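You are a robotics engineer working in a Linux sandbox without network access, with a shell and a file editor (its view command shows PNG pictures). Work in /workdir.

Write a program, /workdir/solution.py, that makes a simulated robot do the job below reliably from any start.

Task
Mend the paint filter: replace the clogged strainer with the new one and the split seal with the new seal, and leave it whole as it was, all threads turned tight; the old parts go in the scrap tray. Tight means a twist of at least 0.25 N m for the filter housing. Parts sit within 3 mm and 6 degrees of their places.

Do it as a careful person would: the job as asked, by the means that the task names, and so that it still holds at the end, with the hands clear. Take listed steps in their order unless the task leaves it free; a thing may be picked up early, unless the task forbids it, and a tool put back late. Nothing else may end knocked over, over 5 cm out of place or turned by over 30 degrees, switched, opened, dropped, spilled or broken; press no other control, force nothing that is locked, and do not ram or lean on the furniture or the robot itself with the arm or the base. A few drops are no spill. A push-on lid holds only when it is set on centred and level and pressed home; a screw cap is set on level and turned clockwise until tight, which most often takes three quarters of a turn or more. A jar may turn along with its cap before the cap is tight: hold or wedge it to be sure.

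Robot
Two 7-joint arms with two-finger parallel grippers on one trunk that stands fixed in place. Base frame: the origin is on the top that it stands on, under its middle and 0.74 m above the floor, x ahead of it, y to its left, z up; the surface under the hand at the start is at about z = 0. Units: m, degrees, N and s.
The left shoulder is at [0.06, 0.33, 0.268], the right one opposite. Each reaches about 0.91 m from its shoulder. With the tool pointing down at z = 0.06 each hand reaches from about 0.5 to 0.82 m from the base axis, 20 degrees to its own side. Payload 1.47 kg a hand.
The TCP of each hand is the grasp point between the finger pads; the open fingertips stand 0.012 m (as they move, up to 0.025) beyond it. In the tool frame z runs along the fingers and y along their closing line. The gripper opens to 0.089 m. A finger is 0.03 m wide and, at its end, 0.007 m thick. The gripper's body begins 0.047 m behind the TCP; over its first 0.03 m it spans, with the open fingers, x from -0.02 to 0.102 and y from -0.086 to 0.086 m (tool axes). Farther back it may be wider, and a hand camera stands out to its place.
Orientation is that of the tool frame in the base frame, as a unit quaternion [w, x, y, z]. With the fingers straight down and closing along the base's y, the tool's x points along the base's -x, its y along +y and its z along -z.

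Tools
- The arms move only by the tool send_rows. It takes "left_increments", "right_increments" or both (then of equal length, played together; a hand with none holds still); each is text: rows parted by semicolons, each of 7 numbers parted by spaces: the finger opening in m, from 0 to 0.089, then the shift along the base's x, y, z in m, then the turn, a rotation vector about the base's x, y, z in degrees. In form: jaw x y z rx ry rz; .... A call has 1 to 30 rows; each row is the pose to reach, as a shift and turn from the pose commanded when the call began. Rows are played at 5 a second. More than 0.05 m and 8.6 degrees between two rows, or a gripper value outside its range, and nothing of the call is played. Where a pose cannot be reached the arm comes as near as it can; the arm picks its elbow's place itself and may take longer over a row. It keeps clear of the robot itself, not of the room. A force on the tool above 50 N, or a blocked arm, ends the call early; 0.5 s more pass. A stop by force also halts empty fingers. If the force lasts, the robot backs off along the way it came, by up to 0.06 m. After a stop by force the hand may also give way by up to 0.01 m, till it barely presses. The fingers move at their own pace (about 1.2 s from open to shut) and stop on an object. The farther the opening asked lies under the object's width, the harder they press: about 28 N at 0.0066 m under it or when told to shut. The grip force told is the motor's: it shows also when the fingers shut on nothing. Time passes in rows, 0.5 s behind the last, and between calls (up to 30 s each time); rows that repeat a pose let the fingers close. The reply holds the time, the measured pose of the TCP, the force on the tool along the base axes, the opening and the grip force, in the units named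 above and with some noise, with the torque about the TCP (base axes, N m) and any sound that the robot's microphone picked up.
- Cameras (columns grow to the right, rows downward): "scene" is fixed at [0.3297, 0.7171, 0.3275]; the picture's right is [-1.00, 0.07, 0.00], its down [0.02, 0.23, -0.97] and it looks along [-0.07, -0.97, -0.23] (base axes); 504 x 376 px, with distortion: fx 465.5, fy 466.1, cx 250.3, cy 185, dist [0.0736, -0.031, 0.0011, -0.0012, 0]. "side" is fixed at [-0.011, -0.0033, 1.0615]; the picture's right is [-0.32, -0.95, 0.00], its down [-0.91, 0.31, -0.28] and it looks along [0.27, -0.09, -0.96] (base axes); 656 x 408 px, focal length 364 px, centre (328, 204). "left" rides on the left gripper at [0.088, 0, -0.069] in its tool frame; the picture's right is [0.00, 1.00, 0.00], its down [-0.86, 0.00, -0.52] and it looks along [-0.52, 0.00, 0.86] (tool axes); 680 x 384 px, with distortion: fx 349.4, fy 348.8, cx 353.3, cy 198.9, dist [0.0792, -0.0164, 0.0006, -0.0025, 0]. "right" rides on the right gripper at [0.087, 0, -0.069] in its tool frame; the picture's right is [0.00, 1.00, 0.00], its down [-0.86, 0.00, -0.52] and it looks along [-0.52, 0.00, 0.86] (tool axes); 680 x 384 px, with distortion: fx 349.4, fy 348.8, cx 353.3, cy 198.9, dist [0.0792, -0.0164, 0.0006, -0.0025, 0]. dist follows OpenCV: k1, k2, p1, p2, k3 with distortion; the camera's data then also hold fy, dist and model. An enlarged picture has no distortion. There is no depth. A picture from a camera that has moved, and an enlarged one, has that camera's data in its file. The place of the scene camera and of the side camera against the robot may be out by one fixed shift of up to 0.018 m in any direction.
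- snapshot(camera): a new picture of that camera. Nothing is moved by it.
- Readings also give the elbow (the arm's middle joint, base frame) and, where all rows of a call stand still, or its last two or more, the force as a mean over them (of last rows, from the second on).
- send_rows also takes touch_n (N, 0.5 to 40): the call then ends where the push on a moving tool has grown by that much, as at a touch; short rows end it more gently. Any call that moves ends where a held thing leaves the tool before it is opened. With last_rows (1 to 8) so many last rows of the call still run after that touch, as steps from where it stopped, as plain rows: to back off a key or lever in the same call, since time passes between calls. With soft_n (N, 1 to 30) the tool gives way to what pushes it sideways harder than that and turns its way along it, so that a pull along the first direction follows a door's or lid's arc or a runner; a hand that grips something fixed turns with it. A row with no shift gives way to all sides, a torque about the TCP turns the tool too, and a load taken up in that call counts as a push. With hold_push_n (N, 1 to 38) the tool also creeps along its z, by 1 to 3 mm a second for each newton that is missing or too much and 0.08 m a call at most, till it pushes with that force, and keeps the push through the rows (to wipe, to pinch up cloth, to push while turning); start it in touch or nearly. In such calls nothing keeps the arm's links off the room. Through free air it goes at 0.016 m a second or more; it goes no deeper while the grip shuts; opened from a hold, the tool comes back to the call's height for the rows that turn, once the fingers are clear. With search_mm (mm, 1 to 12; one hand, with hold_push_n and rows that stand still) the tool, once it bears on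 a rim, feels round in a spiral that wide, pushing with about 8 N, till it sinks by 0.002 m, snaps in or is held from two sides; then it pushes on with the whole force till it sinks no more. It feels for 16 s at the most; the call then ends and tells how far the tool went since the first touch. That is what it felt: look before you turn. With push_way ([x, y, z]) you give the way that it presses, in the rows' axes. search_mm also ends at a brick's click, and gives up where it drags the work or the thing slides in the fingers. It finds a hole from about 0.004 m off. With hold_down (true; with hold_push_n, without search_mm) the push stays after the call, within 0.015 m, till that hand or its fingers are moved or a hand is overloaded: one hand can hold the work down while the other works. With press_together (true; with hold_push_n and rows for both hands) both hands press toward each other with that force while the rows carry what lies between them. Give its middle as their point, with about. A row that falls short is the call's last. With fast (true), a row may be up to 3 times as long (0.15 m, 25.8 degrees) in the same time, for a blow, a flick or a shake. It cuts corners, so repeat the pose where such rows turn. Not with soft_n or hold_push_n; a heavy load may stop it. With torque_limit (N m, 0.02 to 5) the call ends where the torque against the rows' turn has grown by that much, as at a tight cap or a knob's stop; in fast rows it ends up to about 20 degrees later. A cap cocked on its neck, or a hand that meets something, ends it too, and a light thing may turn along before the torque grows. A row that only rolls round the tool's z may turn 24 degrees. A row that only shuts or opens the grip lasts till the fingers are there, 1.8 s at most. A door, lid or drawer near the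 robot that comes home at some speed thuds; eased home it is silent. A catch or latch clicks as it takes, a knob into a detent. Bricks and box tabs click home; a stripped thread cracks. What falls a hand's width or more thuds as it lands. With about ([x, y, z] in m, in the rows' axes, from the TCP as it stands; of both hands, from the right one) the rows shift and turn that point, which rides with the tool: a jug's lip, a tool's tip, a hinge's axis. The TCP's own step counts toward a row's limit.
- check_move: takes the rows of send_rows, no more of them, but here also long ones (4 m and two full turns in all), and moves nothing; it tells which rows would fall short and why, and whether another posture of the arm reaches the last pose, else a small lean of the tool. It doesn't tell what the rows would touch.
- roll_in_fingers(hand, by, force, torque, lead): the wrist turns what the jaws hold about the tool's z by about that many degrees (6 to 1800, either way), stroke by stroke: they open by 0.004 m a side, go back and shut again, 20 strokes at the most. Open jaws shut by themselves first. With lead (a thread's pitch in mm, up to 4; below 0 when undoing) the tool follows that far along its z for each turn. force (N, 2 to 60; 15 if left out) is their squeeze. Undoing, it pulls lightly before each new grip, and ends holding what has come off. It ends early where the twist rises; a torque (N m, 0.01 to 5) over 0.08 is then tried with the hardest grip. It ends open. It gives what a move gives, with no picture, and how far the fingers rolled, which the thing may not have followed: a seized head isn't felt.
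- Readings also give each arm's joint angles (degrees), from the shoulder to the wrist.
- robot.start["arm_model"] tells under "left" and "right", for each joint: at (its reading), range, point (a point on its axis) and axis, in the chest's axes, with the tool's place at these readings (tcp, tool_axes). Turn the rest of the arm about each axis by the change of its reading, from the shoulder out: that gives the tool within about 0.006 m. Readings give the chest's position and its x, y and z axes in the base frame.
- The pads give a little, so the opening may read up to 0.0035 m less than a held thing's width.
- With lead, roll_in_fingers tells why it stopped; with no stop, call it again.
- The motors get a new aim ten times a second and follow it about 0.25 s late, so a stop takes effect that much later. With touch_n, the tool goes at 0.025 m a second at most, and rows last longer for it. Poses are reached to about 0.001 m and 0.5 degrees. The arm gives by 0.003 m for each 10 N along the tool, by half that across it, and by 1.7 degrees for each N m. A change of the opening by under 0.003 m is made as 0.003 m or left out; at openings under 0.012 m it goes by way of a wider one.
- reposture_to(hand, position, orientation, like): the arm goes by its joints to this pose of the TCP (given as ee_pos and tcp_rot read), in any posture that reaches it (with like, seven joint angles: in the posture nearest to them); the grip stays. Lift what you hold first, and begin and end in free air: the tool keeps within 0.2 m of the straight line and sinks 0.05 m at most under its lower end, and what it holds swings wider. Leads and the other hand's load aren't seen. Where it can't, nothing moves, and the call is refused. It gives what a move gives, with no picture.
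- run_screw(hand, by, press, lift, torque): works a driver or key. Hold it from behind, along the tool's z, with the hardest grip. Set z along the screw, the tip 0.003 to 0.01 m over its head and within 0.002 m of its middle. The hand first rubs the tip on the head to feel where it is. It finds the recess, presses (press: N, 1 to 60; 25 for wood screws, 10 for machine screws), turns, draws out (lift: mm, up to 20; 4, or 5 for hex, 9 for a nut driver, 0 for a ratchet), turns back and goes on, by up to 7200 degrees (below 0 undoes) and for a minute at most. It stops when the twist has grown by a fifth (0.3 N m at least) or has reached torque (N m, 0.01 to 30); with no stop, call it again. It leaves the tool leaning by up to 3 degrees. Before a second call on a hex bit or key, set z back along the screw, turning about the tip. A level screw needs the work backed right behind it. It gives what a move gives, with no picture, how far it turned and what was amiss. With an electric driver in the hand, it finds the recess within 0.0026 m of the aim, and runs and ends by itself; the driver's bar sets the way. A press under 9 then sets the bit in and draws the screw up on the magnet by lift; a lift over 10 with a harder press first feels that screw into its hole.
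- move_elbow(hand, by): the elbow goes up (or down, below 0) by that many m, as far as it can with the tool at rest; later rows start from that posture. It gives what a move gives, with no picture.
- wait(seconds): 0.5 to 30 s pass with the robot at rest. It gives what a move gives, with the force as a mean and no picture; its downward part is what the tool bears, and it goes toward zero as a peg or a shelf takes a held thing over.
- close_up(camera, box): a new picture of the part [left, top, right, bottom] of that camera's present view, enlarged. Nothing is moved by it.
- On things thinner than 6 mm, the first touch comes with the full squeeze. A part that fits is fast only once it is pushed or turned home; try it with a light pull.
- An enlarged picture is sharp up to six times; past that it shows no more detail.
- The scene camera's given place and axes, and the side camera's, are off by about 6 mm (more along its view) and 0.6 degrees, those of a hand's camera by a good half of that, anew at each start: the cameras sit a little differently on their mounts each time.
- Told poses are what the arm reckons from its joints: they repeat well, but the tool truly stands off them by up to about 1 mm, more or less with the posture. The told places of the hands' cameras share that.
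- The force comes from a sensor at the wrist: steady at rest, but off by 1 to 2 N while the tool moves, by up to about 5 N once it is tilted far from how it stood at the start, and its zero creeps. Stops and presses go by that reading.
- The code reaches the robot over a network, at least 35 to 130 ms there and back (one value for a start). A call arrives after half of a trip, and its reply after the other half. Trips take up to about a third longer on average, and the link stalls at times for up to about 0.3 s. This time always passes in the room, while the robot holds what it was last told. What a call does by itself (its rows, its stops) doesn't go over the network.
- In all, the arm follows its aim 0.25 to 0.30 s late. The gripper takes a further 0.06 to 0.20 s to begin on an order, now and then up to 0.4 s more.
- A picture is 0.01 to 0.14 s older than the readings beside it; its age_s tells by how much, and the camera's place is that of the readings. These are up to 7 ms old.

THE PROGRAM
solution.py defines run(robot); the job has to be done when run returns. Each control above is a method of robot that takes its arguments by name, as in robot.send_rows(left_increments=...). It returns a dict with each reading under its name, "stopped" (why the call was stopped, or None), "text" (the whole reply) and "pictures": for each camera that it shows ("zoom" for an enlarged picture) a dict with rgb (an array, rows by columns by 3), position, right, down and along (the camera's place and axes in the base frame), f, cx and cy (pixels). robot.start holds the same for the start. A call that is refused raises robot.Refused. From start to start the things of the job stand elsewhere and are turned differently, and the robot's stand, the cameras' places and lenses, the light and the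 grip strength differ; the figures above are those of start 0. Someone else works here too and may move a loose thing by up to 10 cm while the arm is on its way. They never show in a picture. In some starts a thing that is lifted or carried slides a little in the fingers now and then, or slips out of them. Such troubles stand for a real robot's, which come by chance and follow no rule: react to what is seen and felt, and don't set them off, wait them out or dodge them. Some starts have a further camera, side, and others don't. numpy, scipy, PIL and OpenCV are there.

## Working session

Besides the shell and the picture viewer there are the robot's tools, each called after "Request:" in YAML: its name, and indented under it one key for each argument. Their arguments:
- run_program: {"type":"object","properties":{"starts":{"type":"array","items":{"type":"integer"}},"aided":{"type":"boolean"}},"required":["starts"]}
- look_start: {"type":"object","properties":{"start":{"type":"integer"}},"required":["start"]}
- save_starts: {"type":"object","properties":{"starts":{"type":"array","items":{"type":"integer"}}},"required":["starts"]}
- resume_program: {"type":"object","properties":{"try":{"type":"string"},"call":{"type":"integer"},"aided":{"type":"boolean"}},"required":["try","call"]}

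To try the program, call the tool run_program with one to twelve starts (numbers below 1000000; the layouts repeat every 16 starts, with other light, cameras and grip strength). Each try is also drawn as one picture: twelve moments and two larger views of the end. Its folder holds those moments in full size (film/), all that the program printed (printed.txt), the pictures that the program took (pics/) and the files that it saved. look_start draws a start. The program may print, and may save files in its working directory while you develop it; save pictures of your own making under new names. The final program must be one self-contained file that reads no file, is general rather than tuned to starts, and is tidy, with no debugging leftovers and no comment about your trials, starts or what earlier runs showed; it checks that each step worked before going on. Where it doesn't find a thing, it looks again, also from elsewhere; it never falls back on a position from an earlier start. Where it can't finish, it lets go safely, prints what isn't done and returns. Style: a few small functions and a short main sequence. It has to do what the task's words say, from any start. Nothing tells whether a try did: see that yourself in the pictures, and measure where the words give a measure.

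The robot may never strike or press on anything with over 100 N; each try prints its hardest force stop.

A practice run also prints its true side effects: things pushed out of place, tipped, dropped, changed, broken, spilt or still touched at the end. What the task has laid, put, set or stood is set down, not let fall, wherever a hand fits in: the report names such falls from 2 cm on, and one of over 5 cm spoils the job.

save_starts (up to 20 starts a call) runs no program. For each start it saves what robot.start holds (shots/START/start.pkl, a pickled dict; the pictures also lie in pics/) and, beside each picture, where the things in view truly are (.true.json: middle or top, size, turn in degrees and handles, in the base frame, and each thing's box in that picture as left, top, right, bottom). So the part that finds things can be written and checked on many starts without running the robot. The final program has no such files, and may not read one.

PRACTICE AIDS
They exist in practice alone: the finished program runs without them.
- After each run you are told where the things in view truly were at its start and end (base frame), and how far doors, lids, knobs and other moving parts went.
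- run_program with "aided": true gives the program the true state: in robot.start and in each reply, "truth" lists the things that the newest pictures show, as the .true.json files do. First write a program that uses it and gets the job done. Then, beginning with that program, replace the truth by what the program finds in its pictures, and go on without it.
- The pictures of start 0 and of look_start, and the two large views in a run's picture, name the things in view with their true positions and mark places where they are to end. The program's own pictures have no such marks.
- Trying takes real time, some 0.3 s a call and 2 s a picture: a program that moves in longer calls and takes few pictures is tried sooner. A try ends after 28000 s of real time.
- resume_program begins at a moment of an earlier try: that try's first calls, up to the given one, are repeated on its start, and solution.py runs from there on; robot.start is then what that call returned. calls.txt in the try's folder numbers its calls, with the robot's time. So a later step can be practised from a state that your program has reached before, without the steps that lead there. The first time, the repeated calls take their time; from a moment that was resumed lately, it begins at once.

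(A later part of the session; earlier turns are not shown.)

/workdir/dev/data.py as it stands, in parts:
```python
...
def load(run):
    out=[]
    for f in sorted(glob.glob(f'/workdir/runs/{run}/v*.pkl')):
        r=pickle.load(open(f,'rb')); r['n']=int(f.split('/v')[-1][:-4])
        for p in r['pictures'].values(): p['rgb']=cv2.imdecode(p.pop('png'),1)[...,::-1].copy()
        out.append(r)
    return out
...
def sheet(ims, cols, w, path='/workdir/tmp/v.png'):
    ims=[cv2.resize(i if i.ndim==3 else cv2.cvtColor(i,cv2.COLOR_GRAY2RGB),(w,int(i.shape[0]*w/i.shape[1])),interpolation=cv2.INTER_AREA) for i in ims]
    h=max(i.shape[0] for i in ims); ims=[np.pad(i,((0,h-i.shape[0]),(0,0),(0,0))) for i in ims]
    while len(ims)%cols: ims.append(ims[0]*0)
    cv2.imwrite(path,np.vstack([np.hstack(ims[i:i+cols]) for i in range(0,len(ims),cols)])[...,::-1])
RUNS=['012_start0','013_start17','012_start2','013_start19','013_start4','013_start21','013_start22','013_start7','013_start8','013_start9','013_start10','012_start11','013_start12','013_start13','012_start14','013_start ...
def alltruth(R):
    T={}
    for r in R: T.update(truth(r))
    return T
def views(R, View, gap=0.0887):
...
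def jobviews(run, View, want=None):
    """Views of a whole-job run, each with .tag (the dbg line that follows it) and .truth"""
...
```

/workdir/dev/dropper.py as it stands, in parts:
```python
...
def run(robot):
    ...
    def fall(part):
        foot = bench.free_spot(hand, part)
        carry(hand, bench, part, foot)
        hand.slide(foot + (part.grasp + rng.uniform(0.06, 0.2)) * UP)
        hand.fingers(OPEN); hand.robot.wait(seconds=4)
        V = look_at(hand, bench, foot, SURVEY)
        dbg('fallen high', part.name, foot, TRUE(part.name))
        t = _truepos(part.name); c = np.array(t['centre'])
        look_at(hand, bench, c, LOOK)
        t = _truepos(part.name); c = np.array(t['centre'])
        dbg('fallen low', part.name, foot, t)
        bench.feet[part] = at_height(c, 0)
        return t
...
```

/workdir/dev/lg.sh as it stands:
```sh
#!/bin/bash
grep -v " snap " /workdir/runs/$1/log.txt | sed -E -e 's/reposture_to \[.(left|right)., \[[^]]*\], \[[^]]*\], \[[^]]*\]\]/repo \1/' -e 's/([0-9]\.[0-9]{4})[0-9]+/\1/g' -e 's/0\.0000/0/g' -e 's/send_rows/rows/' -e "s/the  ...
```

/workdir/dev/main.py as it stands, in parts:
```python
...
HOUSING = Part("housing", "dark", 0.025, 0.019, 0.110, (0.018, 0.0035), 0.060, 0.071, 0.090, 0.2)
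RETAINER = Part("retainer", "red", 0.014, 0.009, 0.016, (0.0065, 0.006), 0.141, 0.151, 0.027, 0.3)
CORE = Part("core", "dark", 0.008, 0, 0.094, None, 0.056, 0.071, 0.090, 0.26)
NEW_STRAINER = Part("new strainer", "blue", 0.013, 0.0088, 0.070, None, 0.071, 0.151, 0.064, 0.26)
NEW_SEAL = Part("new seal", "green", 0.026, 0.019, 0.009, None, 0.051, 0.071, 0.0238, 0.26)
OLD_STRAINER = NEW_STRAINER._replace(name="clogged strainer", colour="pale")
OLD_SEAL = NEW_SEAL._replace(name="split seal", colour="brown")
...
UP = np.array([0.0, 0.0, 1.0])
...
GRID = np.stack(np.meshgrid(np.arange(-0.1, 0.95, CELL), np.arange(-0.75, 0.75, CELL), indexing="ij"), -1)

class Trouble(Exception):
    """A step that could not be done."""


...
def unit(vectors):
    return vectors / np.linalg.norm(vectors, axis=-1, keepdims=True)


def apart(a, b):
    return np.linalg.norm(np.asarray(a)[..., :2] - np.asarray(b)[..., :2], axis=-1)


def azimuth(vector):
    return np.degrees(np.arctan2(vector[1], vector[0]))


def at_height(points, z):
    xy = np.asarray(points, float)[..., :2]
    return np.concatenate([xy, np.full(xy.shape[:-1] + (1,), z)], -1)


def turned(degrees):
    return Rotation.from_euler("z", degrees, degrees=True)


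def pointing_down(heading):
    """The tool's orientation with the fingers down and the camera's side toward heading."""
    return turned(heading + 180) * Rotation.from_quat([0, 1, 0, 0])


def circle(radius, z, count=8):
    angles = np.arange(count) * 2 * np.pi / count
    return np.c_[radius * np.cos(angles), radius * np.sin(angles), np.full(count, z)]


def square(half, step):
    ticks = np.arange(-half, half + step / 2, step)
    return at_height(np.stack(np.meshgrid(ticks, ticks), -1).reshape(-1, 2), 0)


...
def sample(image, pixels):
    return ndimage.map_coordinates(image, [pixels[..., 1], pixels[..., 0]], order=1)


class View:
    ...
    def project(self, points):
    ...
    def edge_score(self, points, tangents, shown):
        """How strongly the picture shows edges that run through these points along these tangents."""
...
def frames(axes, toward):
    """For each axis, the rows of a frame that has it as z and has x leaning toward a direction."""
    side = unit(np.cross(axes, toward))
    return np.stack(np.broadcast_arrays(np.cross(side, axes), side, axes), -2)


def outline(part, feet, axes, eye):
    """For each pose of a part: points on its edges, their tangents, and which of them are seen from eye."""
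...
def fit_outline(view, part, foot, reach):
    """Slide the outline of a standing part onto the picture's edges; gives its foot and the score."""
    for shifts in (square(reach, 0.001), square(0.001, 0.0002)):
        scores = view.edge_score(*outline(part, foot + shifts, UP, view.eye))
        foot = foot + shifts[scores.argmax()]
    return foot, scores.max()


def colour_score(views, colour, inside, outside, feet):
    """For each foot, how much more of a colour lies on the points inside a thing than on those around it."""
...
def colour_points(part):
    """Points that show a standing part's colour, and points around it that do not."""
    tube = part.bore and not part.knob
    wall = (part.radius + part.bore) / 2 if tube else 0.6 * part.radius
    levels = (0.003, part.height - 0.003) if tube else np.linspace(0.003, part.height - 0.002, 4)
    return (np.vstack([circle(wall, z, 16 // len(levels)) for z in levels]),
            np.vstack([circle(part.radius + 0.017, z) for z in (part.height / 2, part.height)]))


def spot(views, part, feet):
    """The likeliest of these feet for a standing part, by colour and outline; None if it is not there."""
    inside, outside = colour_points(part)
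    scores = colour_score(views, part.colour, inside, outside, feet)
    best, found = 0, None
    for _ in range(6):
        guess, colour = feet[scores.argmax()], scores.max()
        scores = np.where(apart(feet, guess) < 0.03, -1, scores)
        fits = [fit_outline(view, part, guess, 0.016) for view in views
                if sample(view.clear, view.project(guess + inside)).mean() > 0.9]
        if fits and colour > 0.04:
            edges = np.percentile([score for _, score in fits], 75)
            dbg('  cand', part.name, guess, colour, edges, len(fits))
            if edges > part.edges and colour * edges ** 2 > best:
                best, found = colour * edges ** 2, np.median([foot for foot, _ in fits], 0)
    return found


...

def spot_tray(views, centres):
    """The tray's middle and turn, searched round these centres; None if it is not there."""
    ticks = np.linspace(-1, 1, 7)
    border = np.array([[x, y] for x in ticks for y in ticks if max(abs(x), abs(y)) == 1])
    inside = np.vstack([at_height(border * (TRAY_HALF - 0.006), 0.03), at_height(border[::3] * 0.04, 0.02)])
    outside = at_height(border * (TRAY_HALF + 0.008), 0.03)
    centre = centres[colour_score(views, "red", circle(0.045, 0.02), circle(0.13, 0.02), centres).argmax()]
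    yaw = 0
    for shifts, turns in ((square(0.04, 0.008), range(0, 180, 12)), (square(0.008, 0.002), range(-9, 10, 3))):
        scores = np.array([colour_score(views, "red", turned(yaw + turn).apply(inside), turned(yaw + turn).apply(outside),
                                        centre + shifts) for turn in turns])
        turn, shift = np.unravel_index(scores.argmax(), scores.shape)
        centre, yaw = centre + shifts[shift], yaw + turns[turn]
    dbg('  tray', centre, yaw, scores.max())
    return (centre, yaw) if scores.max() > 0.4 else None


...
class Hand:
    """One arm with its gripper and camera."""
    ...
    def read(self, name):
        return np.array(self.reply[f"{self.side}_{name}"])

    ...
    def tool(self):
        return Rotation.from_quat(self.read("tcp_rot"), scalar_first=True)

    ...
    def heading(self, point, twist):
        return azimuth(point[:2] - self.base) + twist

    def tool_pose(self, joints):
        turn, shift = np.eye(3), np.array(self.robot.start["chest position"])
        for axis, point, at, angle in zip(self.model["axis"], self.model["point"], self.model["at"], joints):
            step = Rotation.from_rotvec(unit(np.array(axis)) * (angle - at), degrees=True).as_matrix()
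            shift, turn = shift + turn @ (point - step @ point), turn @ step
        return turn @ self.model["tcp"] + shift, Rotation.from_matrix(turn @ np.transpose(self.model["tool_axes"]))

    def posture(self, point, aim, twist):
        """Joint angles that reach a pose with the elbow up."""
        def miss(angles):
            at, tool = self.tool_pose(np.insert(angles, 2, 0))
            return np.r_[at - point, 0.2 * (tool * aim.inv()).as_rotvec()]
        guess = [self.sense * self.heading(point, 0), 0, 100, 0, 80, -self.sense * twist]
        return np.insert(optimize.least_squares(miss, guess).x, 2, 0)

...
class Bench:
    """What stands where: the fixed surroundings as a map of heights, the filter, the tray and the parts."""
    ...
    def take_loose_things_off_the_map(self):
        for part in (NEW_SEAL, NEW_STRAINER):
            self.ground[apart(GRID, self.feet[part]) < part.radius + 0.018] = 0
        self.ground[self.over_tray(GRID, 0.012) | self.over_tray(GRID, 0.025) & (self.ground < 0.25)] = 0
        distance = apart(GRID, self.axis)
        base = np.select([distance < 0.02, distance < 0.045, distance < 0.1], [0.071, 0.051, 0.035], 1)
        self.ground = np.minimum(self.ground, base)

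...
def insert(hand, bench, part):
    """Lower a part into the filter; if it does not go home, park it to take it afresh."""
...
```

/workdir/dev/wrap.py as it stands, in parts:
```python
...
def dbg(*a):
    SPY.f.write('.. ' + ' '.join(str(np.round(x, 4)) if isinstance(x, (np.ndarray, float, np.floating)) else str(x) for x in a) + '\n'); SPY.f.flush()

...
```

```bash
cd /workdir && ls runs/018_start46 runs/018_start46/film | head -70 | tr '\n' ' '; for r in runs/018_start3[2-9] runs/018_start4[3-7]; do dev/lg.sh ${r#runs/} | grep -m1 -B1 -A2 "touch housing" | sed -E 's/.*p=/p=/; s/Tz=.*gap/gap/; s/q=.*//' | tr '\n' ' '; echo; done
```

```text
runs/018_start46: calls.txt film film.png log.txt pics printed.txt solution.py v000.pkl v006.pkl v009.pkl v012.pkl v015.pkl v018.pkl v021.pkl v024.pkl v027.pkl v030.pkl v033.pkl v037.pkl v040.pkl v043.pkl v046.pkl v049.pkl v052.pkl v097.pkl v100.pkl v103.pkl v131.pkl v134.pkl v137.pkl v141.pkl v144.pkl v147.pkl v164.pkl v167.pkl v170.pkl v185.pkl v188.pkl v191.pkl v205.pkl v208.pkl v211.pkl v216.pkl v219.pkl v222.pkl v226.pkl v229.pkl v232.pkl v237.pkl v240.pkl v243.pkl v247.pkl v250.pkl v253.pkl  runs/018_start46/film: 00_0s.png 01_17s.png 02_38s.png 03_66s.png 04_84s.png 05_228s.png 06_294s.png 07_350s.png 08_413s.png 09_488s.png 10_577s.png 11_643s.png p=0.0495 g=27.5  .. touch housing 5.4 p=0.0663 g=0.0  p=0.0663 g=0.0  
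p=0.05 g=27.9  .. touch housing 6.5 p=0.0656 g=0.1  p=0.0656 g=0.0  
p=0.0483 g=27.2  .. touch housing 0.0 p=0.0659 g=0.0  p=0.0659 g=0.0  
p=0.0496 g=27.4  .. touch housing 1.3 p=0.0664 g=0.1  p=0.0664 g=0.1  
p=0.0489 g=26.7  .. touch housing 0.4 p=0.0663 g=0.0  p=0.0663 g=0.0  
p=0.0492 g=27.1  .. touch housing 1.3 p=0.0665 g=0.1  p=0.0665 g=0.1  
p=0.0485 g=27.3  .. touch housing 0.8 p=0.0665 g=0.0  p=0.0665 g=0.0  
p=0.0485 g=24.5  .. touch housing 0.0 p=0.0659 g=0.1  p=0.0659 g=0.1  
p=0.0492 g=26.4  .. touch housing 4.3 p=0.066 g=0.1  p=0.066 g=0.1  

p=0.0487 g=26.8  .. touch housing 0.3 p=0.0661 g=0.0  p=0.0661 g=0.1  
p=0.0488 g=27.5  .. touch housing 2.5 p=0.0655 g=0.0  p=0.0655 g=0.0  
```

```bash
cd /workdir && for r in runs/018_start3[2-9] runs/018_start4[3-7]; do dev/lg.sh ${r#runs/} | grep -m1 -B1 -A2 "touch housing" | sed -E 's/^#.* p=\[[^,]*,[^,]*,/z=/; s/Tz=.*//' | tr '\n' ' '; echo; done; python3 -c "
import cv2
a=cv2.imread('/workdir/runs/018_start46/film/05_228s.png'); b=cv2.imread('/workdir/runs/018_start46/film/06_294s.png'); print(a.shape)
import numpy as np
cv2.imwrite('/workdir/tmp/v.png',np.hstack([a,b]))"
```

```text
z= 0.0954] F=[0.1, 0.5, -2.3]  .. touch housing 5.4 z= 0.0953] F=[-0.1, 0.2, -0.2]  z= 0.2202] F=[0.7, 0.0, -0.4]  
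z= 0.0965] F=[-0.3, -0.2, -2.1]  .. touch housing 6.5 z= 0.0964] F=[-0.4, -0.3, 0.1]  z= 0.2202] F=[-0.4, -0.4, 0.2]  
z= 0.09] F=[0.0, -0.2, -2.3]  .. touch housing 0.0 z= 0.09] F=[0.0, -0.1, 0.3]  z= 0.2201] F=[0.1, 0.2, -0.1]  
z= 0.0913] F=[0.5, -0.6, -2.5]  .. touch housing 1.3 z= 0.0912] F=[0.2, -0.2, -0.1]  z= 0.2201] F=[0.5, -0.3, 0.0]  
z= 0.0904] F=[0.4, -0.1, -2.5]  .. touch housing 0.4 z= 0.0904] F=[0.0, 0.1, 0.3]  z= 0.2204] F=[0.0, 0.3, 0.4]  
z= 0.0913] F=[0.5, -0.3, -2.2]  .. touch housing 1.3 z= 0.0912] F=[0.2, -0.6, 0.0]  z= 0.2204] F=[0.3, -0.9, -0.5]  
z= 0.0908] F=[-0.3, 0.3, -2.9]  .. touch housing 0.8 z= 0.0911] F=[-0.3, 0.2, -0.3]  z= 0.2199] F=[-0.1, 0.3, -0.2]  
z= 0.09] F=[-0.3, -0.1, -2.3]  .. touch housing 0.0 z= 0.0899] F=[-0.4, -0.1, -0.2]  z= 0.2201] F=[-0.5, 0.0, -0.2]  
z= 0.0943] F=[0.1, 0.3, -2.2]  .. touch housing 4.3 z= 0.0943] F=[-0.1, -0.1, 0.5]  z= 0.22] F=[-0.1, 0.2, 0.0]  

z= 0.0903] F=[-0.5, 1.0, -2.8]  .. touch housing 0.3 z= 0.089] F=[-0.8, 0.8, -2.9]  z= 0.2203] F=[0.0, 1.2, -3.1]  
z= 0.0925] F=[0.0, 0.1, -2.4]  .. touch housing 2.5 z= 0.0924] F=[0.0, 0.4, 0.2]  z= 0.22] F=[0.0, 0.4, 0.0]  
(400, 640, 3)
```

View /workdir/tmp/v.png

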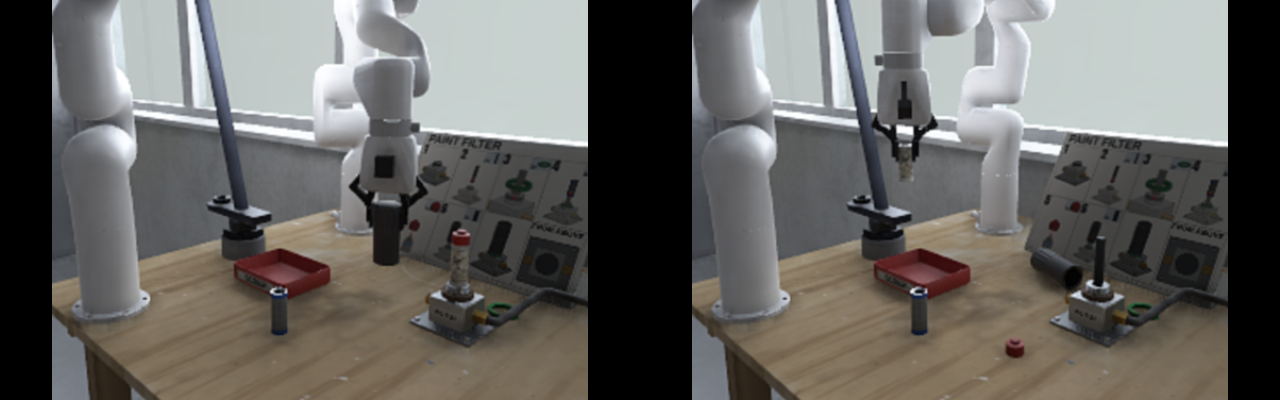

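```bash
cd /workdir && cat > /tmp/a.py <<'E'
import sys,time; sys.path.insert(0,'/workdir/dev')
from data import *
import main; from main import *
main.dbg=lambda *a: None
import os
for run in RUNS:
    R=load(run); T=alltruth(R); V=views(R[:11],View); b=Bench(V); b.take_loose_things_off_the_map()
    L=T['leaflet']; f=np.array(T['filter housing']['centre'])
    loc=turned(-L['yaw']).apply(f-L['centre'])
    d=apart(GRID,f)
    pickle.dump((b,T),open(f'/workdir/tmp/bench_{run}.pkl','wb'))
    print(run[4:].ljust(8),f[:2],'leaflet',L['size'],L['yaw'],L.get('tilt'),'local',np.round(loc[:2],3),'map>0.19 dist',round(d[b.ground>0.19].min(),3), list(T) if run==RUNS[0] else '')
E
python3 /tmp/a.py
```

```text
start0   [ 0.25 -0.22] leaflet [0.42, 0.193, 0.265] -93.0 0 local [ 0.274 -0.274] map>0.19 dist 0.125 ['new seal', 'new strainer', 'filter housing', 'split seal', 'leaflet', 'scrap tray']
start17  [0.57 0.05] leaflet [0.42, 0.193, 0.265] -36.0 77 local [-0.038 -0.205] map>0.19 dist 0.101 
start2   [0.375 0.092] leaflet [0.42, 0.193, 0.265] -127.0 0 local [ 0.193 -0.263] map>0.19 dist 0.169 
start19  [ 0.25 -0.22] leaflet [0.42, 0.193, 0.265] -89.0 0 local [ 0.188 -0.249] map>0.19 dist 0.121 
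start4   [0.375 0.092] leaflet [0.42, 0.193, 0.265] -120.0 0 local [ 0.16 -0.3 ] map>0.19 dist 0.179 
start21  [0.375 0.092] leaflet [0.42, 0.193, 0.265] -134.0 0 local [ 0.172 -0.209] map>0.19 dist 0.126 
start22  [ 0.25 -0.22] leaflet [0.42, 0.193, 0.265] -81.0 0 local [ 0.064 -0.297] map>0.19 dist 0.123 
start7   [0.375 0.092] leaflet [0.42, 0.193, 0.265] -135.0 0 local [ 0.265 -0.226] map>0.19 dist 0.167 
start8   [0.375 0.092] leaflet [0.42, 0.193, 0.265] -133.0 0 local [ 0.208 -0.267] map>0.19 dist 0.179 
start9   [0.52 0.05] leaflet [0.42, 0.193, 0.265] -3.0 0 local [ 0.133 -0.275] map>0.19 dist 0.165 
start10  [ 0.25 -0.22] leaflet [0.42, 0.193, 0.265] -85.0 0 local [ 0.055 -0.265] map>0.19 dist 0.117 
start11  [ 0.403 -0.12 ] leaflet [0.42, 0.193, 0.265] -50.0 0 local [ 0.205 -0.253] map>0.19 dist 0.18 
start12  [ 0.3  -0.17] leaflet [0.42, 0.193, 0.265] -86.0 0 local [ 0.229 -0.234] map>0.19 dist 0.159 
start13  [0.57 0.05] leaflet [0.42, 0.193, 0.265] -3.0 0 local [ 0.097 -0.28 ] map>0.19 dist 0.17 
start14  [0.52 0.05] leaflet [0.42, 0.193, 0.265] -1.0 0 local [ 0.104 -0.289] map>0.19 dist 0.175 
start15  [0.47 0.05] leaflet [0.42, 0.193, 0.265] 5.0 0 local [ 0.087 -0.286] map>0.19 dist 0.154 
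```

```bash
cd /workdir && cat > /tmp/b.py <<'E'
import sys,time,types; sys.path.insert(0,'/workdir/dev')
from data import *
import main; from main import *
R=load('018_start32')[0]
robot=types.SimpleNamespace(start=R)
h=Hand(robot,'left'); m=h.model
for k in m: print(k,np.round(m[k],3).tolist())
def pts(j):
    turn,shift=np.eye(3),np.array(R['chest position']); out=[]
    for axis,point,at,angle in zip(m['axis'],m['point'],m['at'],j):
        out.append(turn@point+shift)
        step=Rotation.from_rotvec(unit(np.array(axis))*(angle-at),degrees=True).as_matrix()
        shift,turn=shift+turn@(point-step@point),turn@step
    return np.array(out)
print(np.round(h.tool.inv().apply(pts(m['at'])-h.position),3))
for pitch in (-15,75,90):
  for Rr in (0.3,0.45,0.58,0.68):
    for tw in ((0,90,160) if pitch<0 else (0,60,90,120,150)):
        s=''
        for z in (0.27,0.06):
            p=np.r_[h.base+[Rr*0.8,-Rr*0.6],z]; aim=pointing_down(h.heading(p,tw))*Rotation.from_euler('y',pitch,degrees=True)
            j=h.posture(p,aim,tw); at,tool=h.tool_pose(j)
            s+=f" | {np.round(j).astype(int)} err {np.linalg.norm(at-p)*1000:.0f} z6 {pts(j)[5][2]:.2f}"
        print(pitch,Rr,tw,s)
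E
python3 /tmp/b.py
```

```text
at [32.78, 11.78, 9.69, 82.04, -1.98, 86.33, -137.63]
range [[-175.0, 175.0], [-116.0, 118.0], [-175.0, 175.0], [-3.0, 181.0], [-175.0, 175.0], [-95.0, 178.0], [-175.0, 175.0]]
point [[0.06, 0.33, 0.0], [0.06, 0.33, 0.0], [0.11, 0.298, 0.287], [0.148, 0.263, 0.276], [0.406, 0.031, 0.332], [0.406, 0.031, 0.332], [0.462, -0.02, 0.235]]
axis [[0.0, 0.0, -1.0], [0.541, 0.841, 0.0], [-0.172, 0.11, -0.979], [0.672, 0.74, -0.034], [-0.737, 0.673, 0.064], [0.674, 0.738, 0.0], [-0.0, 0.0, 1.0]]Traceback (most recent call last):
  File "/tmp/b.py", line 7, in <module>
    for k in m: print(k,np.round(m[k],3).tolist())
                        ~~~~~~~~^^^^^^^^
    return _wrapfunc(a, 'round', decimals=decimals, out=out)
    return _wrapit(obj, method, *args, **kwds)
    result = getattr(arr, method)(*args, **kwds)
numpy._core._exceptions._UFuncOutputCastingError: Cannot cast ufunc 'multiply' output from dtype('float64') to dtype('bool') with casting rule 'same_kind'
```

```bash
cd /workdir && sed -i 's/^for k in m: print.*/print({k:m[k] for k in m if k not in ("at","range","point","axis")})/' /tmp/b.py && python3 /tmp/b.py
```

```text
{'slides': [False, False, False, False, False, False, False], 'tcp': [0.4622, -0.0204, 0.085], 'tool_axes': [[-1.0, 0.0004, -0.0003], [0.0004, 1.0, -0.0002], [0.0003, -0.0002, -1.0]]}
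[[ 0.402  0.35   0.085]
 [ 0.402  0.35   0.085]
 [ 0.352  0.318 -0.202]
 [ 0.314  0.283 -0.191]
 [ 0.056  0.051 -0.247]
 [ 0.056  0.051 -0.247]
 [ 0.     0.    -0.15 ]]
-15 0.3 0  | [ 37 -22   0 130   0  87   0] err 0 z6 0.53 | [ 37  -3   0 150   0  48   0] err 0 z6 0.32
-15 0.3 90  | [ 26 -34   0 141  15  76  75] err 0 z6 0.51 | [ 30 -11   0 161  27  35  61] err 0 z6 0.31
-15 0.3 160  | [ 33 -48   0 153   7  62 153] err 0 z6 0.49 | [ 39 -18   0 174  24  11 139] err 0 z6 0.28
-15 0.45 0  | [37  7  0 99  0 88  0] err 0 z6 0.53 | [ 37  21   0 117   0  57   0] err 0 z6 0.32
-15 0.45 90  | [ 30  -4   0 115  16  71  77] err 0 z6 0.51 | [ 32  14   0 131  24  39  66] err 0 z6 0.31
-15 0.45 160  | [ 35 -15   0 130   7  51 154] err 0 z6 0.49 | [ 37   8   0 144  20  14 141] err 0 z6 0.28
-15 0.58 0  | [ 37  39   0  53   0 103   0] err 0 z6 0.53 | [37 44  0 79  0 72  0] err 0 z6 0.32
-15 0.58 90  | [31 22  0 83 15 78 81] err 0 z6 0.51 | [32 34  0 99 20 50 72] err 0 z6 0.30
-15 0.58 160  | [ 35  10   0 103   7  54 155] err 0 z6 0.49 | [ 36  27   0 116  13  24 148] err 0 z6 0.28
-15 0.68 0  | [ 37  58   0  23   0 104   0] err 27 z6 0.51 | [37 76  0 23  0 93  0] err 9 z6 0.32
-15 0.68 90  | [ 31  58   0  23  15 100  87] err 2 z6 0.51 | [32 55  0 64 17 64 78] err 0 z6 0.30
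-15 0.68 160  | [ 35  31   0  72   6  63 156] err 0 z6 0.49 | [ 36  43   0  88   9  35 152] err 0 z6 0.28
75 0.3 0  | [ 37 -84   0 203   0 -15   0] err 9 z6 0.25 | [  37 -117    0  242    0  -19    0] err 0 z6 0.05
75 0.3 60  | [ 87 -28   0 159 -66  94 135] err 0 z6 0.39 | [ 82  19   0 155 -73  77 173] err 0 z6 0.20
75 0.3 90  | [ 78  -4   0 136 -50 107 144] err 0 z6 0.39 | [ 75  28   0 135 -50  86 167] err 0 z6 0.20
75 0.3 120  | [ 66  12   0 115 -35 120 152] err 0 z6 0.40 | [ 64  38   0 116 -32  97 166] err 0 z6 0.20
75 0.3 150  | [ 52  23   0  98 -19 131 163] err 0 z6 0.40 | [ 51  45   0 101 -16 107 171] err 0 z6 0.20
75 0.45 0  | [ 37  -7   0 170   0 -58   0] err 0 z6 0.26 | [  37   55    0  151    0 -101    0] err 0 z6 0.05
75 0.45 60  | [ 67  -4   0 137 -79  80 133] err 0 z6 0.38 | [ 66  29   0 133 -86  75 162] err 0 z6 0.19
75 0.45 90  | [ 66  17   0 110 -60 103 135] err 0 z6 0.39 | [ 65  42   0 108 -59  90 154] err 0 z6 0.19
75 0.45 120  | [ 60  38   0  78 -46 126 138] err 0 z6 0.39 | [ 58  58   0  78 -40 110 153] err 0 z6 0.19
75 0.45 150  | [ 51  69   0  24 -41 156 137] err 0 z6 0.39 | [ 49  80   0  36 -25 136 157] err 0 z6 0.19
75 0.58 0  | [ 37  12   0 144   0 -51   0] err 0 z6 0.26 | [ 37  54   0 130   0 -79   0] err 0 z6 0.05
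75 0.58 60  | [ 59  16   0 113 -83  74 127] err 0 z6 0.38 | [ 58  42   0 109 -90  73 150] err 0 z6 0.19
75 0.58 90  | [ 61  39   0  78 -65 103 123] err 0 z6 0.37 | [ 60  60   0  75 -63  95 139] err 0 z6 0.18
75 0.58 120  | [ 58  73   0  20 -65 133 111] err 15 z6 0.36 | [ 57  88   0  21 -53 122 129] err 16 z6 0.18
75 0.58 150  | [ 53  70   0  21 -51 141 128] err 67 z6 0.39 | [ 50  83   0  22 -34 128 147] err 57 z6 0.23
75 0.68 0  | [ 37  26   0 122   0 -43   0] err 0 z6 0.26 | [ 37  60   0 109   0 -64   0] err 0 z6 0.05
75 0.68 60  | [ 55  33   0  89 -83  72 119] err 0 z6 0.37 | [ 55  55   0  84 -89  71 138] err 0 z6 0.18
75 0.68 90  | [ 58  74   0  21 -72 108 101] err 2 z6 0.35 | [ 57  91   0  21 -68 101 117] err 5 z6 0.16
75 0.68 120  | [ 57  73   0  21 -68 118 110] err 52 z6 0.35 | [ 55  87   0  21 -57 109 126] err 51 z6 0.20
75 0.68 150  | [ 54  70   0  21 -56 127 126] err 103 z6 0.39 | [ 50  82   0  22 -38 114 144] err 93 z6 0.25
90 0.3 0  | [  37 -107    0  216    0  -19    0] err 0 z6 0.19 | [  37 -127    0  255    0  -38    0] err 0 z6 -0.02
90 0.3 60  | [ 91 -15   0 159 -70 104 146] err 0 z6 0.33 | [ 87  34   0 147 -70  90 181] err 0 z6 0.14
90 0.3 90  | [ 80   6   0 135 -54 116 150] err 0 z6 0.34 | [ 77  41   0 127 -50  98 171] err 0 z6 0.14
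90 0.3 120  | [ 67  22   0 113 -39 129 153] err 0 z6 0.34 | [ 65  50   0 107 -34 110 167] err 0 z6 0.13
90 0.3 150  | [ 53  33   0  94 -23 141 162] err 0 z6 0.34 | [ 52  57   0  90 -18 121 170] err 0 z6 0.13
90 0.45 0  | [ 37  15   0 165   0 -90   0] err 0 z6 0.19 | [  37   69    0  138    0 -117    0] err 0 z6 -0.02
90 0.45 60  | [ 70   4   0 138 -87  92 143] err 0 z6 0.33 | [ 70  41   0 128 -87  91 169] err 0 z6 0.13
90 0.45 90  | [ 69  25   0 109 -67 112 139] err 0 z6 0.33 | [ 67  53   0 101 -62 103 157] err 0 z6 0.13
90 0.45 120  | [ 61  46   0  75 -54 134 136] err 0 z6 0.32 | [ 60  70   0  65 -46 124 150] err 0 z6 0.13
90 0.45 150  | [ 53  79   0  18 -64 164 117] err 6 z6 0.30 | [ 52  92   0  21 -36 148 147] err 18 z6 0.14
90 0.58 0  | [ 37  26   0 140   0 -76   0] err 0 z6 0.19 | [ 37  67   0 118   0 -96   0] err 0 z6 -0.02
90 0.58 60  | [ 61  22   0 114 -94  86 136] err 0 z6 0.33 | [ 62  51   0 104 -95  88 156] err 0 z6 0.13
90 0.58 90  | [ 62  45   0  78 -75 111 126] err 0 z6 0.31 | [ 62  71   0  66 -71 107 139] err 0 z6 0.12
90 0.58 120  | [ 59  80   0  20 -80 136 104] err 17 z6 0.29 | [ 59  94   0  21 -65 127 125] err 28 z6 0.13
90 0.58 150  | [ 56  80   0  19 -75 148 107] err 73 z6 0.29 | [ 53  88   0  21 -46 134 138] err 76 z6 0.18
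90 0.68 0  | [ 37  37   0 118   0 -65   0] err 0 z6 0.19 | [ 37  72   0  97   0 -80   0] err 0 z6 -0.02
90 0.68 60  | [ 57  38   0  90 -96  82 129] err 0 z6 0.32 | [ 57  64   0  80 -98  84 144] err 0 z6 0.12
90 0.68 90  | [ 59  80   0  20 -86 111 101] err 2 z6 0.28 | [ 59  96   0  21 -81 105 118] err 13 z6 0.10
90 0.68 120  | [ 58  80   0  20 -84 122 102] err 54 z6 0.29 | [ 58  92   0  21 -70 114 120] err 61 z6 0.14
90 0.68 150  | [ 57  80   0  20 -81 133 103] err 109 z6 0.29 | [ 54  87   0  21 -53 121 132] err 111 z6 0.20
```

```bash
cd /workdir && cp dev/main.py dev/main_v3.py && python3 - <<'E'
import re
s=open('dev/main.py').read()
a=s.index('def spot(views, part, feet):'); b=s.index('def spot_tray(')
new='''def peaks(places, scores, count, spacing):
    """The best-scoring places, well apart from each other."""
    for _ in range(count):
        place, score = places[scores.argmax()], scores.max()
        scores = np.where(apart(places, place) < spacing, -1, scores)
        if score > 0.04:
            yield place, score


def spot(views, part, feet):
    """The likeliest of these feet for a standing part, by colour and outline; None if it is not there."""
    inside, outside = colour_points(part)
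    best, found = 0, None
    for guess, colour in peaks(feet, colour_score(views, part.colour, inside, outside, feet), 6, 0.03):
        fits = [fit_outline(view, part, guess, 0.016) for view in views
                if sample(view.clear, view.project(guess + inside)).mean() > 0.9]
        edges = np.percentile([score for _, score in fits] or [0], 75)
        dbg('  cand', part.name, guess, colour, edges, len(fits))
        if edges > part.edges and colour * edges ** 2 > best:
            best, found = colour * edges ** 2, np.median([foot for foot, _ in fits], 0)
    return found


def resting_height(part, axes):
    """How high the middle of a part is when it rests on a level top with these axes."""
    corners = [(part.radius, -part.height / 2), (part.radius, part.height / 2)]
    if part.knob:
        corners.append((part.knob[0], part.height / 2 + part.knob[1]))
    return np.max([radius * np.hypot(axes[..., 0], axes[..., 1]) - z * axes[..., 2] for radius, z in corners], 0)


def ribs(views, middle, axis):
    """How strongly the housing shows ribs on the half that this axis points to."""
    steps = np.linspace(0.012, 0.042, 12)[:, None, None] * UP + circle(HOUSING.radius, 0, 60)[np.arange(-8, 9)]
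    points = [middle + steps.reshape(-1, 3) @ frames(axis, view.eye - middle) for view in views]
    return sum(view.edge_score(at, axis, np.ones(len(at))) for view, at in zip(views, points))


def find_pose(views, part, place):
    """How a part lies near a place: a swarm of guesses closes in on its colour and its outline."""
    random = np.random.default_rng(0)
    inside = colour_points(part)[0] - part.height / 2 * UP
    images = [view.colour(part.colour) * view.clear for view in views]
    kinds = random.choice([[1, 1, 1], [1, 1, 0.01], [0.01, 0.01, 1]], 40000, p=[0.45, 0.45, 0.1])
    axes = unit(random.normal(size=kinds.shape) * kinds)
    middles = place + random.choice(square(0.01 + part.height / 2, 0.002), len(axes)) + resting_height(part, axes)[:, None] * UP
    for spread, kept, brood in SWARM:
        points = middles[:, None] + inside @ frames(axes, UP + 0.01)
        pixels = [view.project(points) for view in views]
        seen = 0.3 + sum(sample(view.clear, at).mean(-1) for view, at in zip(views, pixels))
        colour = sum(sample(image, at).mean(-1) for image, at in zip(images, pixels)) / seen
        feet = middles - axes * part.height / 2
        edges = 1 if len(axes) > 5000 else sum(view.edge_score(*outline(part, feet, axes, view.eye)) for view in views) / seen
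        floating = middles[:, 2] - place[2] - resting_height(part, axes)
        scores = colour * edges ** 2 / (1 + np.minimum(abs(floating), 0.01) / 0.04)
        best = np.repeat(np.argsort(-scores)[:kept], brood)
        middles = middles[best] + random.normal(0, spread, (len(best), 3))
        axes = unit(axes[best] + random.normal(0, spread / max(part.height / 2, part.radius), (len(best), 3)))
    middle, axis = middles[0], axes[0]
    if ribs(views, middle, -axis) > ribs(views, middle, axis) if part is HOUSING else not part.knob and axis[2] < 0:
        axis = -axis
    dbg('  pose', part.name, place, middle, axis, colour[best[0]], edges[best[0]], scores.max())
    return Find(scores.max(), edges[best[0]], middle, axis)


'''
s=s[:a]+new+s[b:]
s=s.replace('''

class Trouble(Exception):''','''SWARM = ((0.004, 400, 25), (0.002, 600, 5), (0.002, 100, 20), (0.0015, 50, 30), (0.001, 20, 50), (0.0005, 10, 50), (0, 1, 1))
Find = namedtuple("Find", "score edges middle axis")


class Trouble(Exception):''',1)
s=s.replace("wall = (part.radius + part.bore) / 2 if tube else 0.6 * part.radius","wall = (part.radius + part.bore) / 2 if tube else WALL * part.radius").replace("SWARM = (","WALL = 0.8\nSWARM = (")
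open('dev/main.py','w').write(s)
E
cat > /tmp/n.py <<'E'
import sys,time,types; sys.path.insert(0,'/workdir/dev')
from data import *
import main; from main import *
log=[]
main.dbg=lambda *a:log.append(a)
P={p.name:p for p in (HOUSING,RETAINER,CORE,NEW_STRAINER,NEW_SEAL,OLD_STRAINER,OLD_SEAL)}
ims=[]
for run in sorted(glob.glob('/workdir/runs/017_*')):
    run=run.split('/')[-1]
    V=jobviews(run,View,'fallen low'); seen=set()
    for v in V:
        if v.tag in seen: continue
        seen.add(v.tag)
        t=eval(v.tag[v.tag.index('{'):]); part=P[t['name'].replace('filter ','')]; c=np.array(t['centre'])
        if t['name'] not in {('filter '+k if k in('housing','core','retainer') else k) for k in v.truth} or c[2]<0 or (sys.argv[1:] and part.name not in sys.argv): continue
        U=[u for u in V if u.tag==v.tag]; t0=time.time()
        f=find_pose(U,part,at_height(c,0)+[0.005,-0.005,0]); axis=f.axis; foot=f.middle-axis*part.height/2
        H=part.height+(part.knob[1] if part.knob else 0)
        print(run[-7:],part.name.ljust(17),'true tilt',t['tilt'],'yaw',t['yaw'],'| tilt',round(np.degrees(np.arccos(axis[2]))),'az',round(azimuth(axis)),'err',np.round((foot+axis*H/2-c)*1000,1),np.round(log[-1][-3:],3),round(time.time()-t0,1), np.round([ribs(U,f.middle,a) for a in (axis,-axis)],3) if part is HOUSING else '')
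        u=U[0]; h=190 if part.height>0.05 else 90; p=u.project(c); k=200/h
        im=cv2.resize(cv2.getRectSubPix(u.rgb,(h,h),tuple(map(float,p))),(200,200),interpolation=cv2.INTER_CUBIC)
        pts,_,sh=outline(part,foot[None],axis[None],u.eye)
        for q in (u.project(pts[sh])-p)*k+99.5: cv2.circle(im,(int(round(q[0])),int(round(q[1]))),1,(0,255,0),-1)
        ims.append(im)
sheet(ims,9,200)
E
python3 /tmp/n.py | sort -k2,3 -s
```

```text
start17 clogged strainer  true tilt 90 yaw -93.0 | tilt 88 az -2 err [-0.5  1.   2.5] [0.535 0.279 0.04 ] 1.1 
start24 clogged strainer  true tilt 90 yaw 141.0 | tilt 89 az 51 err [ 0.6 -0.4  0.4] [0.745 0.316 0.074] 1.0 
start25 clogged strainer  true tilt 0 yaw -33.0 | tilt 1 az 144 err [-0.3 -0.4  2.6] [0.749 0.337 0.08 ] 1.0 
start25 clogged strainer  true tilt 90 yaw 15.0 | tilt 84 az -75 err [ 0.1 -2.1  5.3] [0.677 0.327 0.069] 1.0 
start27 clogged strainer  true tilt 90 yaw 81.0 | tilt 89 az -9 err [ 0.8 -0.5  0.7] [0.709 0.339 0.081] 1.0 
start29 clogged strainer  true tilt 90 yaw -104.0 | tilt 88 az 166 err [-0.5 -1.1  0.6] [0.441 0.273 0.033] 1.0 
start31 clogged strainer  true tilt 90 yaw 84.0 | tilt 88 az -6 err [1.8 0.1 1.5] [0.601 0.288 0.05 ] 0.9 
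start17 core              true tilt 0 yaw -21.0 | tilt 0 az -4 err [-1.4  0.3 -2. ] [0.909 0.353 0.111] 0.8 
start17 core              true tilt 0 yaw -34.0 | tilt 0 az 53 err [-1.3  0.4 -1.8] [0.906 0.348 0.107] 0.8 
start24 core              true tilt 0 yaw -73.0 | tilt 0 az -85 err [-0.2 -0.3 -1.5] [0.908 0.321 0.093] 0.8 
start24 core              true tilt 0 yaw -81.0 | tilt 0 az -115 err [ 0.1 -0.9 -1.3] [0.909 0.322 0.094] 0.8 
start24 core              true tilt 0 yaw -81.0 | tilt 1 az 106 err [ 0.4 -0.4 -1.6] [0.908 0.319 0.091] 0.8 
start25 core              true tilt 90 yaw 36.0 | tilt 88 az -55 err [ 1.5 -2.8  4.7] [0.909 0.317 0.084] 0.8 
start27 core              true tilt 0 yaw -41.0 | tilt 1 az 44 err [ 1.4 -0.2 -1.6] [0.906 0.331 0.097] 0.8 
start29 core              true tilt 90 yaw 132.0 | tilt 89 az -138 err [-0.6 -0.4 -0.6] [0.892 0.325 0.092] 0.7 
start31 core              true tilt 90 yaw -11.0 | tilt 90 az -101 err [ 0.5 -0.8 -0.8] [0.893 0.349 0.107] 0.7 
start17 housing           true tilt 90 yaw 48.0 | tilt 91 az -42 err [-1.1  0.1  1. ] [0.909 0.28  0.071] 2.0 [0.506 0.318]
start24 housing           true tilt 90 yaw 119.0 | tilt 90 az -151 err [ 0.5 -0.7 -0.3] [0.901 0.261 0.061] 1.8 [0.376 0.376]
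start25 housing           true tilt 90 yaw -47.0 | tilt 92 az -137 err [-1.  -1.4  1.7] [0.821 0.242 0.048] 1.8 [0.616 0.49 ]
start27 housing           true tilt 90 yaw 17.0 | tilt 90 az -74 err [ 1.1 -0.9 -0.5] [0.907 0.274 0.067] 1.8 [0.524 0.353]
start29 housing           true tilt 90 yaw 38.0 | tilt 89 az 128 err [-0.7  0.1  0.8] [0.905 0.274 0.068] 1.7 [0.533 0.351]
start31 housing           true tilt 90 yaw -51.0 | tilt 91 az -142 err [-0.2 -0.9  0.5] [0.858 0.26  0.058] 1.7 [0.633 0.483]
start24 new strainer      true tilt 90 yaw -149.0 | tilt 88 az -59 err [ 0.7 -0.8  1.9] [0.854 0.325 0.089] 1.0 
start25 new strainer      true tilt 90 yaw 139.0 | tilt 89 az 48 err [-0.2  0.7  4.6] [0.765 0.359 0.089] 1.0 
start27 new strainer      true tilt 90 yaw 145.0 | tilt 90 az -125 err [ 1.6 -1.3  0.2] [0.813 0.345 0.096] 1.0 
start29 new strainer      true tilt 90 yaw -3.0 | tilt 89 az 87 err [-0.6 -0.9  0.6] [0.879 0.372 0.121] 0.9 
start17 retainer          true tilt 90 yaw -46.0 | tilt 94 az 45 err [-1.4  0.1  0.2] [0.909 0.366 0.121] 1.0 
start24 retainer          true tilt 180 yaw 68.0 | tilt 179 az 123 err [ 0.6 -0.  -0.3] [0.907 0.417 0.156] 0.9 
start25 retainer          true tilt 140 yaw -6.0 | tilt 162 az 48 err [-0.5 -4.7  3.1] [0.718 0.34  0.076] 0.9 
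start27 retainer          true tilt 180 yaw -74.0 | tilt 178 az -107 err [ 0.3 -0.7 -1.2] [0.907 0.41  0.147] 1.0 
start29 retainer          true tilt 90 yaw -49.0 | tilt 90 az -140 err [-0.2 -0.1 -0.6] [0.909 0.362 0.117] 0.9 
start31 retainer          true tilt 89 yaw -50.0 | tilt 97 az -143 err [ 3.6  0.3 -1.2] [0.694 0.268 0.048] 0.9 
start17 split seal        true tilt 0 yaw -36.0 | tilt 2 az 115 err [-1.3  0.9  0.3] [0.895 0.271 0.065] 1.3 
start24 split seal        true tilt 0 yaw -29.0 | tilt 1 az -54 err [ 0.6  0.3 -1.1] [0.763 0.258 0.05 ] 1.2 
start25 split seal        true tilt 0 yaw -12.0 | tilt 9 az 120 err [-0.1 -0.7  4.1] [0.782 0.275 0.058] 1.3 
start27 split seal        true tilt 0 yaw -104.0 | tilt 2 az -168 err [ 0.9 -0.6 -0.9] [0.859 0.266 0.059] 1.3 
start29 split seal        true tilt 0 yaw -8.0 | tilt 0 az -80 err [ 0.1  0.  -0.5] [0.785 0.27  0.057] 1.1 
```

```bash
cd /workdir && cat > /tmp/c.py <<'E'
import sys,time,types; sys.path.insert(0,'/workdir/dev')
from data import *
import main; from main import *
main.dbg=lambda *a:None
ims=[]
for run,part in (('017_start24',HOUSING),('017_start25',RETAINER)):
    U=jobviews(run,View,'fallen low '+part.name)[:3]; v=U[0]
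    t=eval(v.tag[v.tag.index('{'):]); c=np.array(t['centre']); print(t)
    f=find_pose(U,part,at_height(c,0)); foot=f.middle-f.axis*part.height/2
    for u in U:
        if part is HOUSING: print([ribs([u],f.middle,a) for a in (f.axis,-f.axis)])
        h=190 if part.height>0.05 else 80; p=u.project(c); k=400/h
        im=cv2.resize(cv2.getRectSubPix(u.rgb,(h,h),tuple(map(float,p))),(400,400),interpolation=cv2.INTER_CUBIC)
        pts,_,sh=outline(part,foot[None],f.axis[None],u.eye)
        for q in (u.project(pts[sh])-p)*k+199.5: cv2.circle(im,(int(round(q[0])),int(round(q[1]))),1,(0,255,0),-1)
        ims.append(im)
sheet(ims,3,400)
E
python3 /tmp/c.py
```

```text
{'name': 'filter housing', 'centre': [0.224, 0.198, 0.025], 'size': [0.05, 0.05, 0.114], 'yaw': 119.0, 'tilt': 90, 'foot_top_z': [-0.01, 0.06]}
[np.float64(0.16984973997568809), np.float64(0.18465517274235818)]
[np.float64(0.11576973554745615), np.float64(0.10691645648822401)]
[np.float64(0.0908241051657983), np.float64(0.08374618063737364)]
{'name': 'filter retainer', 'centre': [0.389, 0.035, 0.013], 'size': [0.028, 0.028, 0.022], 'yaw': -6.0, 'tilt': 140, 'foot_top_z': [-0.006, 0.031]}
```

View /workdir/tmp/v.png

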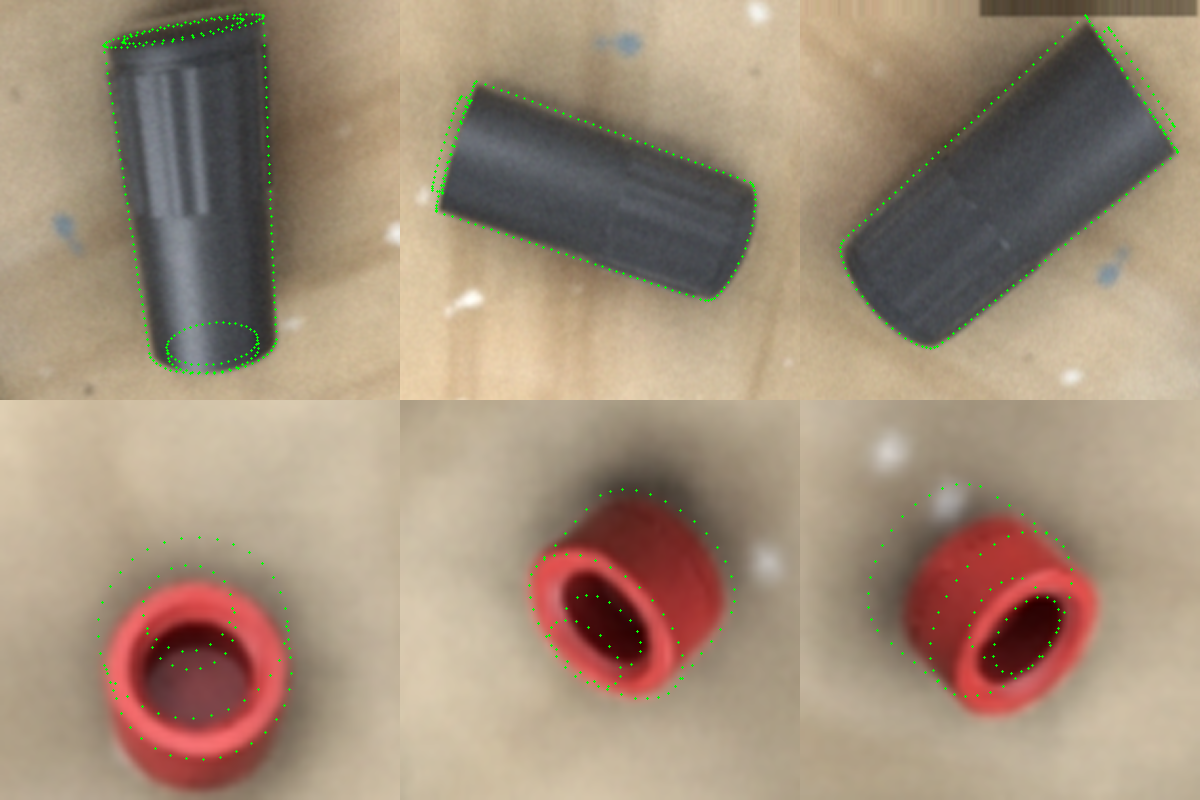

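```bash
cd /workdir && python3 - <<'E'
s=open('dev/main.py').read()
a=s.index('def ribs('); b=s.index('def find_pose(')
s=s[:a]+'''def ribs(views, middle, axis):
    """How strongly the housing shows ribs on the half that this axis points to."""
    wall = np.linspace(0.012, 0.042, 20)[:, None, None] * UP + circle(HOUSING.radius, 0, 100)[np.arange(-14, 15)]
    shades = [sample(view.light, view.project(middle + wall @ frames(axis, view.eye - middle))).mean(0) for view in views]
    return abs(np.diff(shades, 3)).mean()


'''+s[b:]
open('dev/main.py','w').write(s)
E
python3 /tmp/n.py housing
cat > /tmp/c.py <<'E'
import sys,time,types; sys.path.insert(0,'/workdir/dev')
from data import *
import main; from main import *
log=[]
main.dbg=lambda *a:log.append(a)
part=RETAINER
U=jobviews('017_start25',View,'fallen low '+part.name)[:3]; v=U[0]
t=eval(v.tag[v.tag.index('{'):]); c=np.array(t['centre'])
for sw in (SWARM,
  ((0.002, 1500, 3), (0.0015, 300, 10), (0.0015, 150, 20), (0.001, 60, 40), (0.001, 20, 50), (0.0005, 10, 50), (0, 1, 1)),
  ((0.003, 1000, 20),(0.001, 2400, 2), (0.0015, 300, 10), (0.0015, 150, 20), (0.001, 60, 40), (0.001, 20, 50), (0.0005, 10, 50), (0, 1, 1)),
  ((0.003, 1000, 20),(0.001, 2400, 2))+((0.0015, 300, 10),)*3+((0.001, 100, 20),)*3+((0.0005, 10, 50), (0, 1, 1))):
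  main.SWARM=sw
  for k in range(4):
    t0=time.time(); f=find_pose(U,part,at_height(c,0)+[0.001*k,0,0]); print(round(np.degrees(np.arccos(f.axis[2]))),round(azimuth(f.axis)),np.round((f.middle+f.axis*0.003-c)*1000,1),np.round(log[-1][-3:],3),round(time.time()-t0,1))
  print()
E
python3 /tmp/c.py
```

```text
start17 housing           true tilt 90 yaw 48.0 | tilt 91 az -42 err [-1.1  0.1  1. ] [0.909 0.28  0.071] 1.9 [0.085 0.012]
start24 housing           true tilt 90 yaw 119.0 | tilt 90 az -151 err [ 0.5 -0.7 -0.3] [0.901 0.261 0.061] 1.7 [0.059 0.013]
start25 housing           true tilt 90 yaw -47.0 | tilt 92 az -137 err [-1.  -1.4  1.7] [0.821 0.242 0.048] 1.7 [0.111 0.009]
start27 housing           true tilt 90 yaw 17.0 | tilt 90 az -74 err [ 1.1 -0.9 -0.5] [0.907 0.274 0.067] 1.7 [0.09  0.007]
start29 housing           true tilt 90 yaw 38.0 | tilt 89 az 128 err [-0.7  0.1  0.8] [0.905 0.274 0.068] 1.7 [0.076 0.01 ]
start31 housing           true tilt 90 yaw -51.0 | tilt 91 az -142 err [-0.2 -0.9  0.5] [0.858 0.26  0.058] 1.6 [0.117 0.009]
40 85 [-1.7 -3.8  8.6] [0.811 0.313 0.072] 0.9
160 64 [-0.5 -4.   3.4] [0.719 0.336 0.074] 0.9
162 67 [-0.8 -4.   2.1] [0.717 0.334 0.075] 0.9
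160 53 [-0.8 -4.   1.2] [0.712 0.331 0.075] 0.8

160 46 [ 0.1 -4.5  2.7] [0.701 0.342 0.076] 1.4
160 43 [-0.1 -4.4  2.7] [0.701 0.344 0.077] 1.4
164 71 [-1.2 -4.3  2.1] [0.73  0.333 0.076] 1.4
164 74 [-1.3 -4.4  3.1] [0.743 0.334 0.076] 1.4

163 95 [-1.8 -3.9  3. ] [0.734 0.327 0.072] 1.5
161 45 [ 0.2 -4.9  2.1] [0.691 0.341 0.075] 1.5
160 43 [-0.4 -4.7  3.2] [0.71  0.344 0.077] 1.5
160 44 [-0.2 -4.3  2.4] [0.701 0.342 0.077] 1.5

160 45 [-0.2 -4.7  2.4] [0.71  0.339 0.076] 2.0
161 48 [-0.6 -4.6  2.3] [0.714 0.339 0.076] 1.9
160 42 [-0.1 -4.5  2. ] [0.697 0.34  0.076] 1.9
159 48 [-0.2 -4.2  2.9] [0.712 0.341 0.076] 2.0
```

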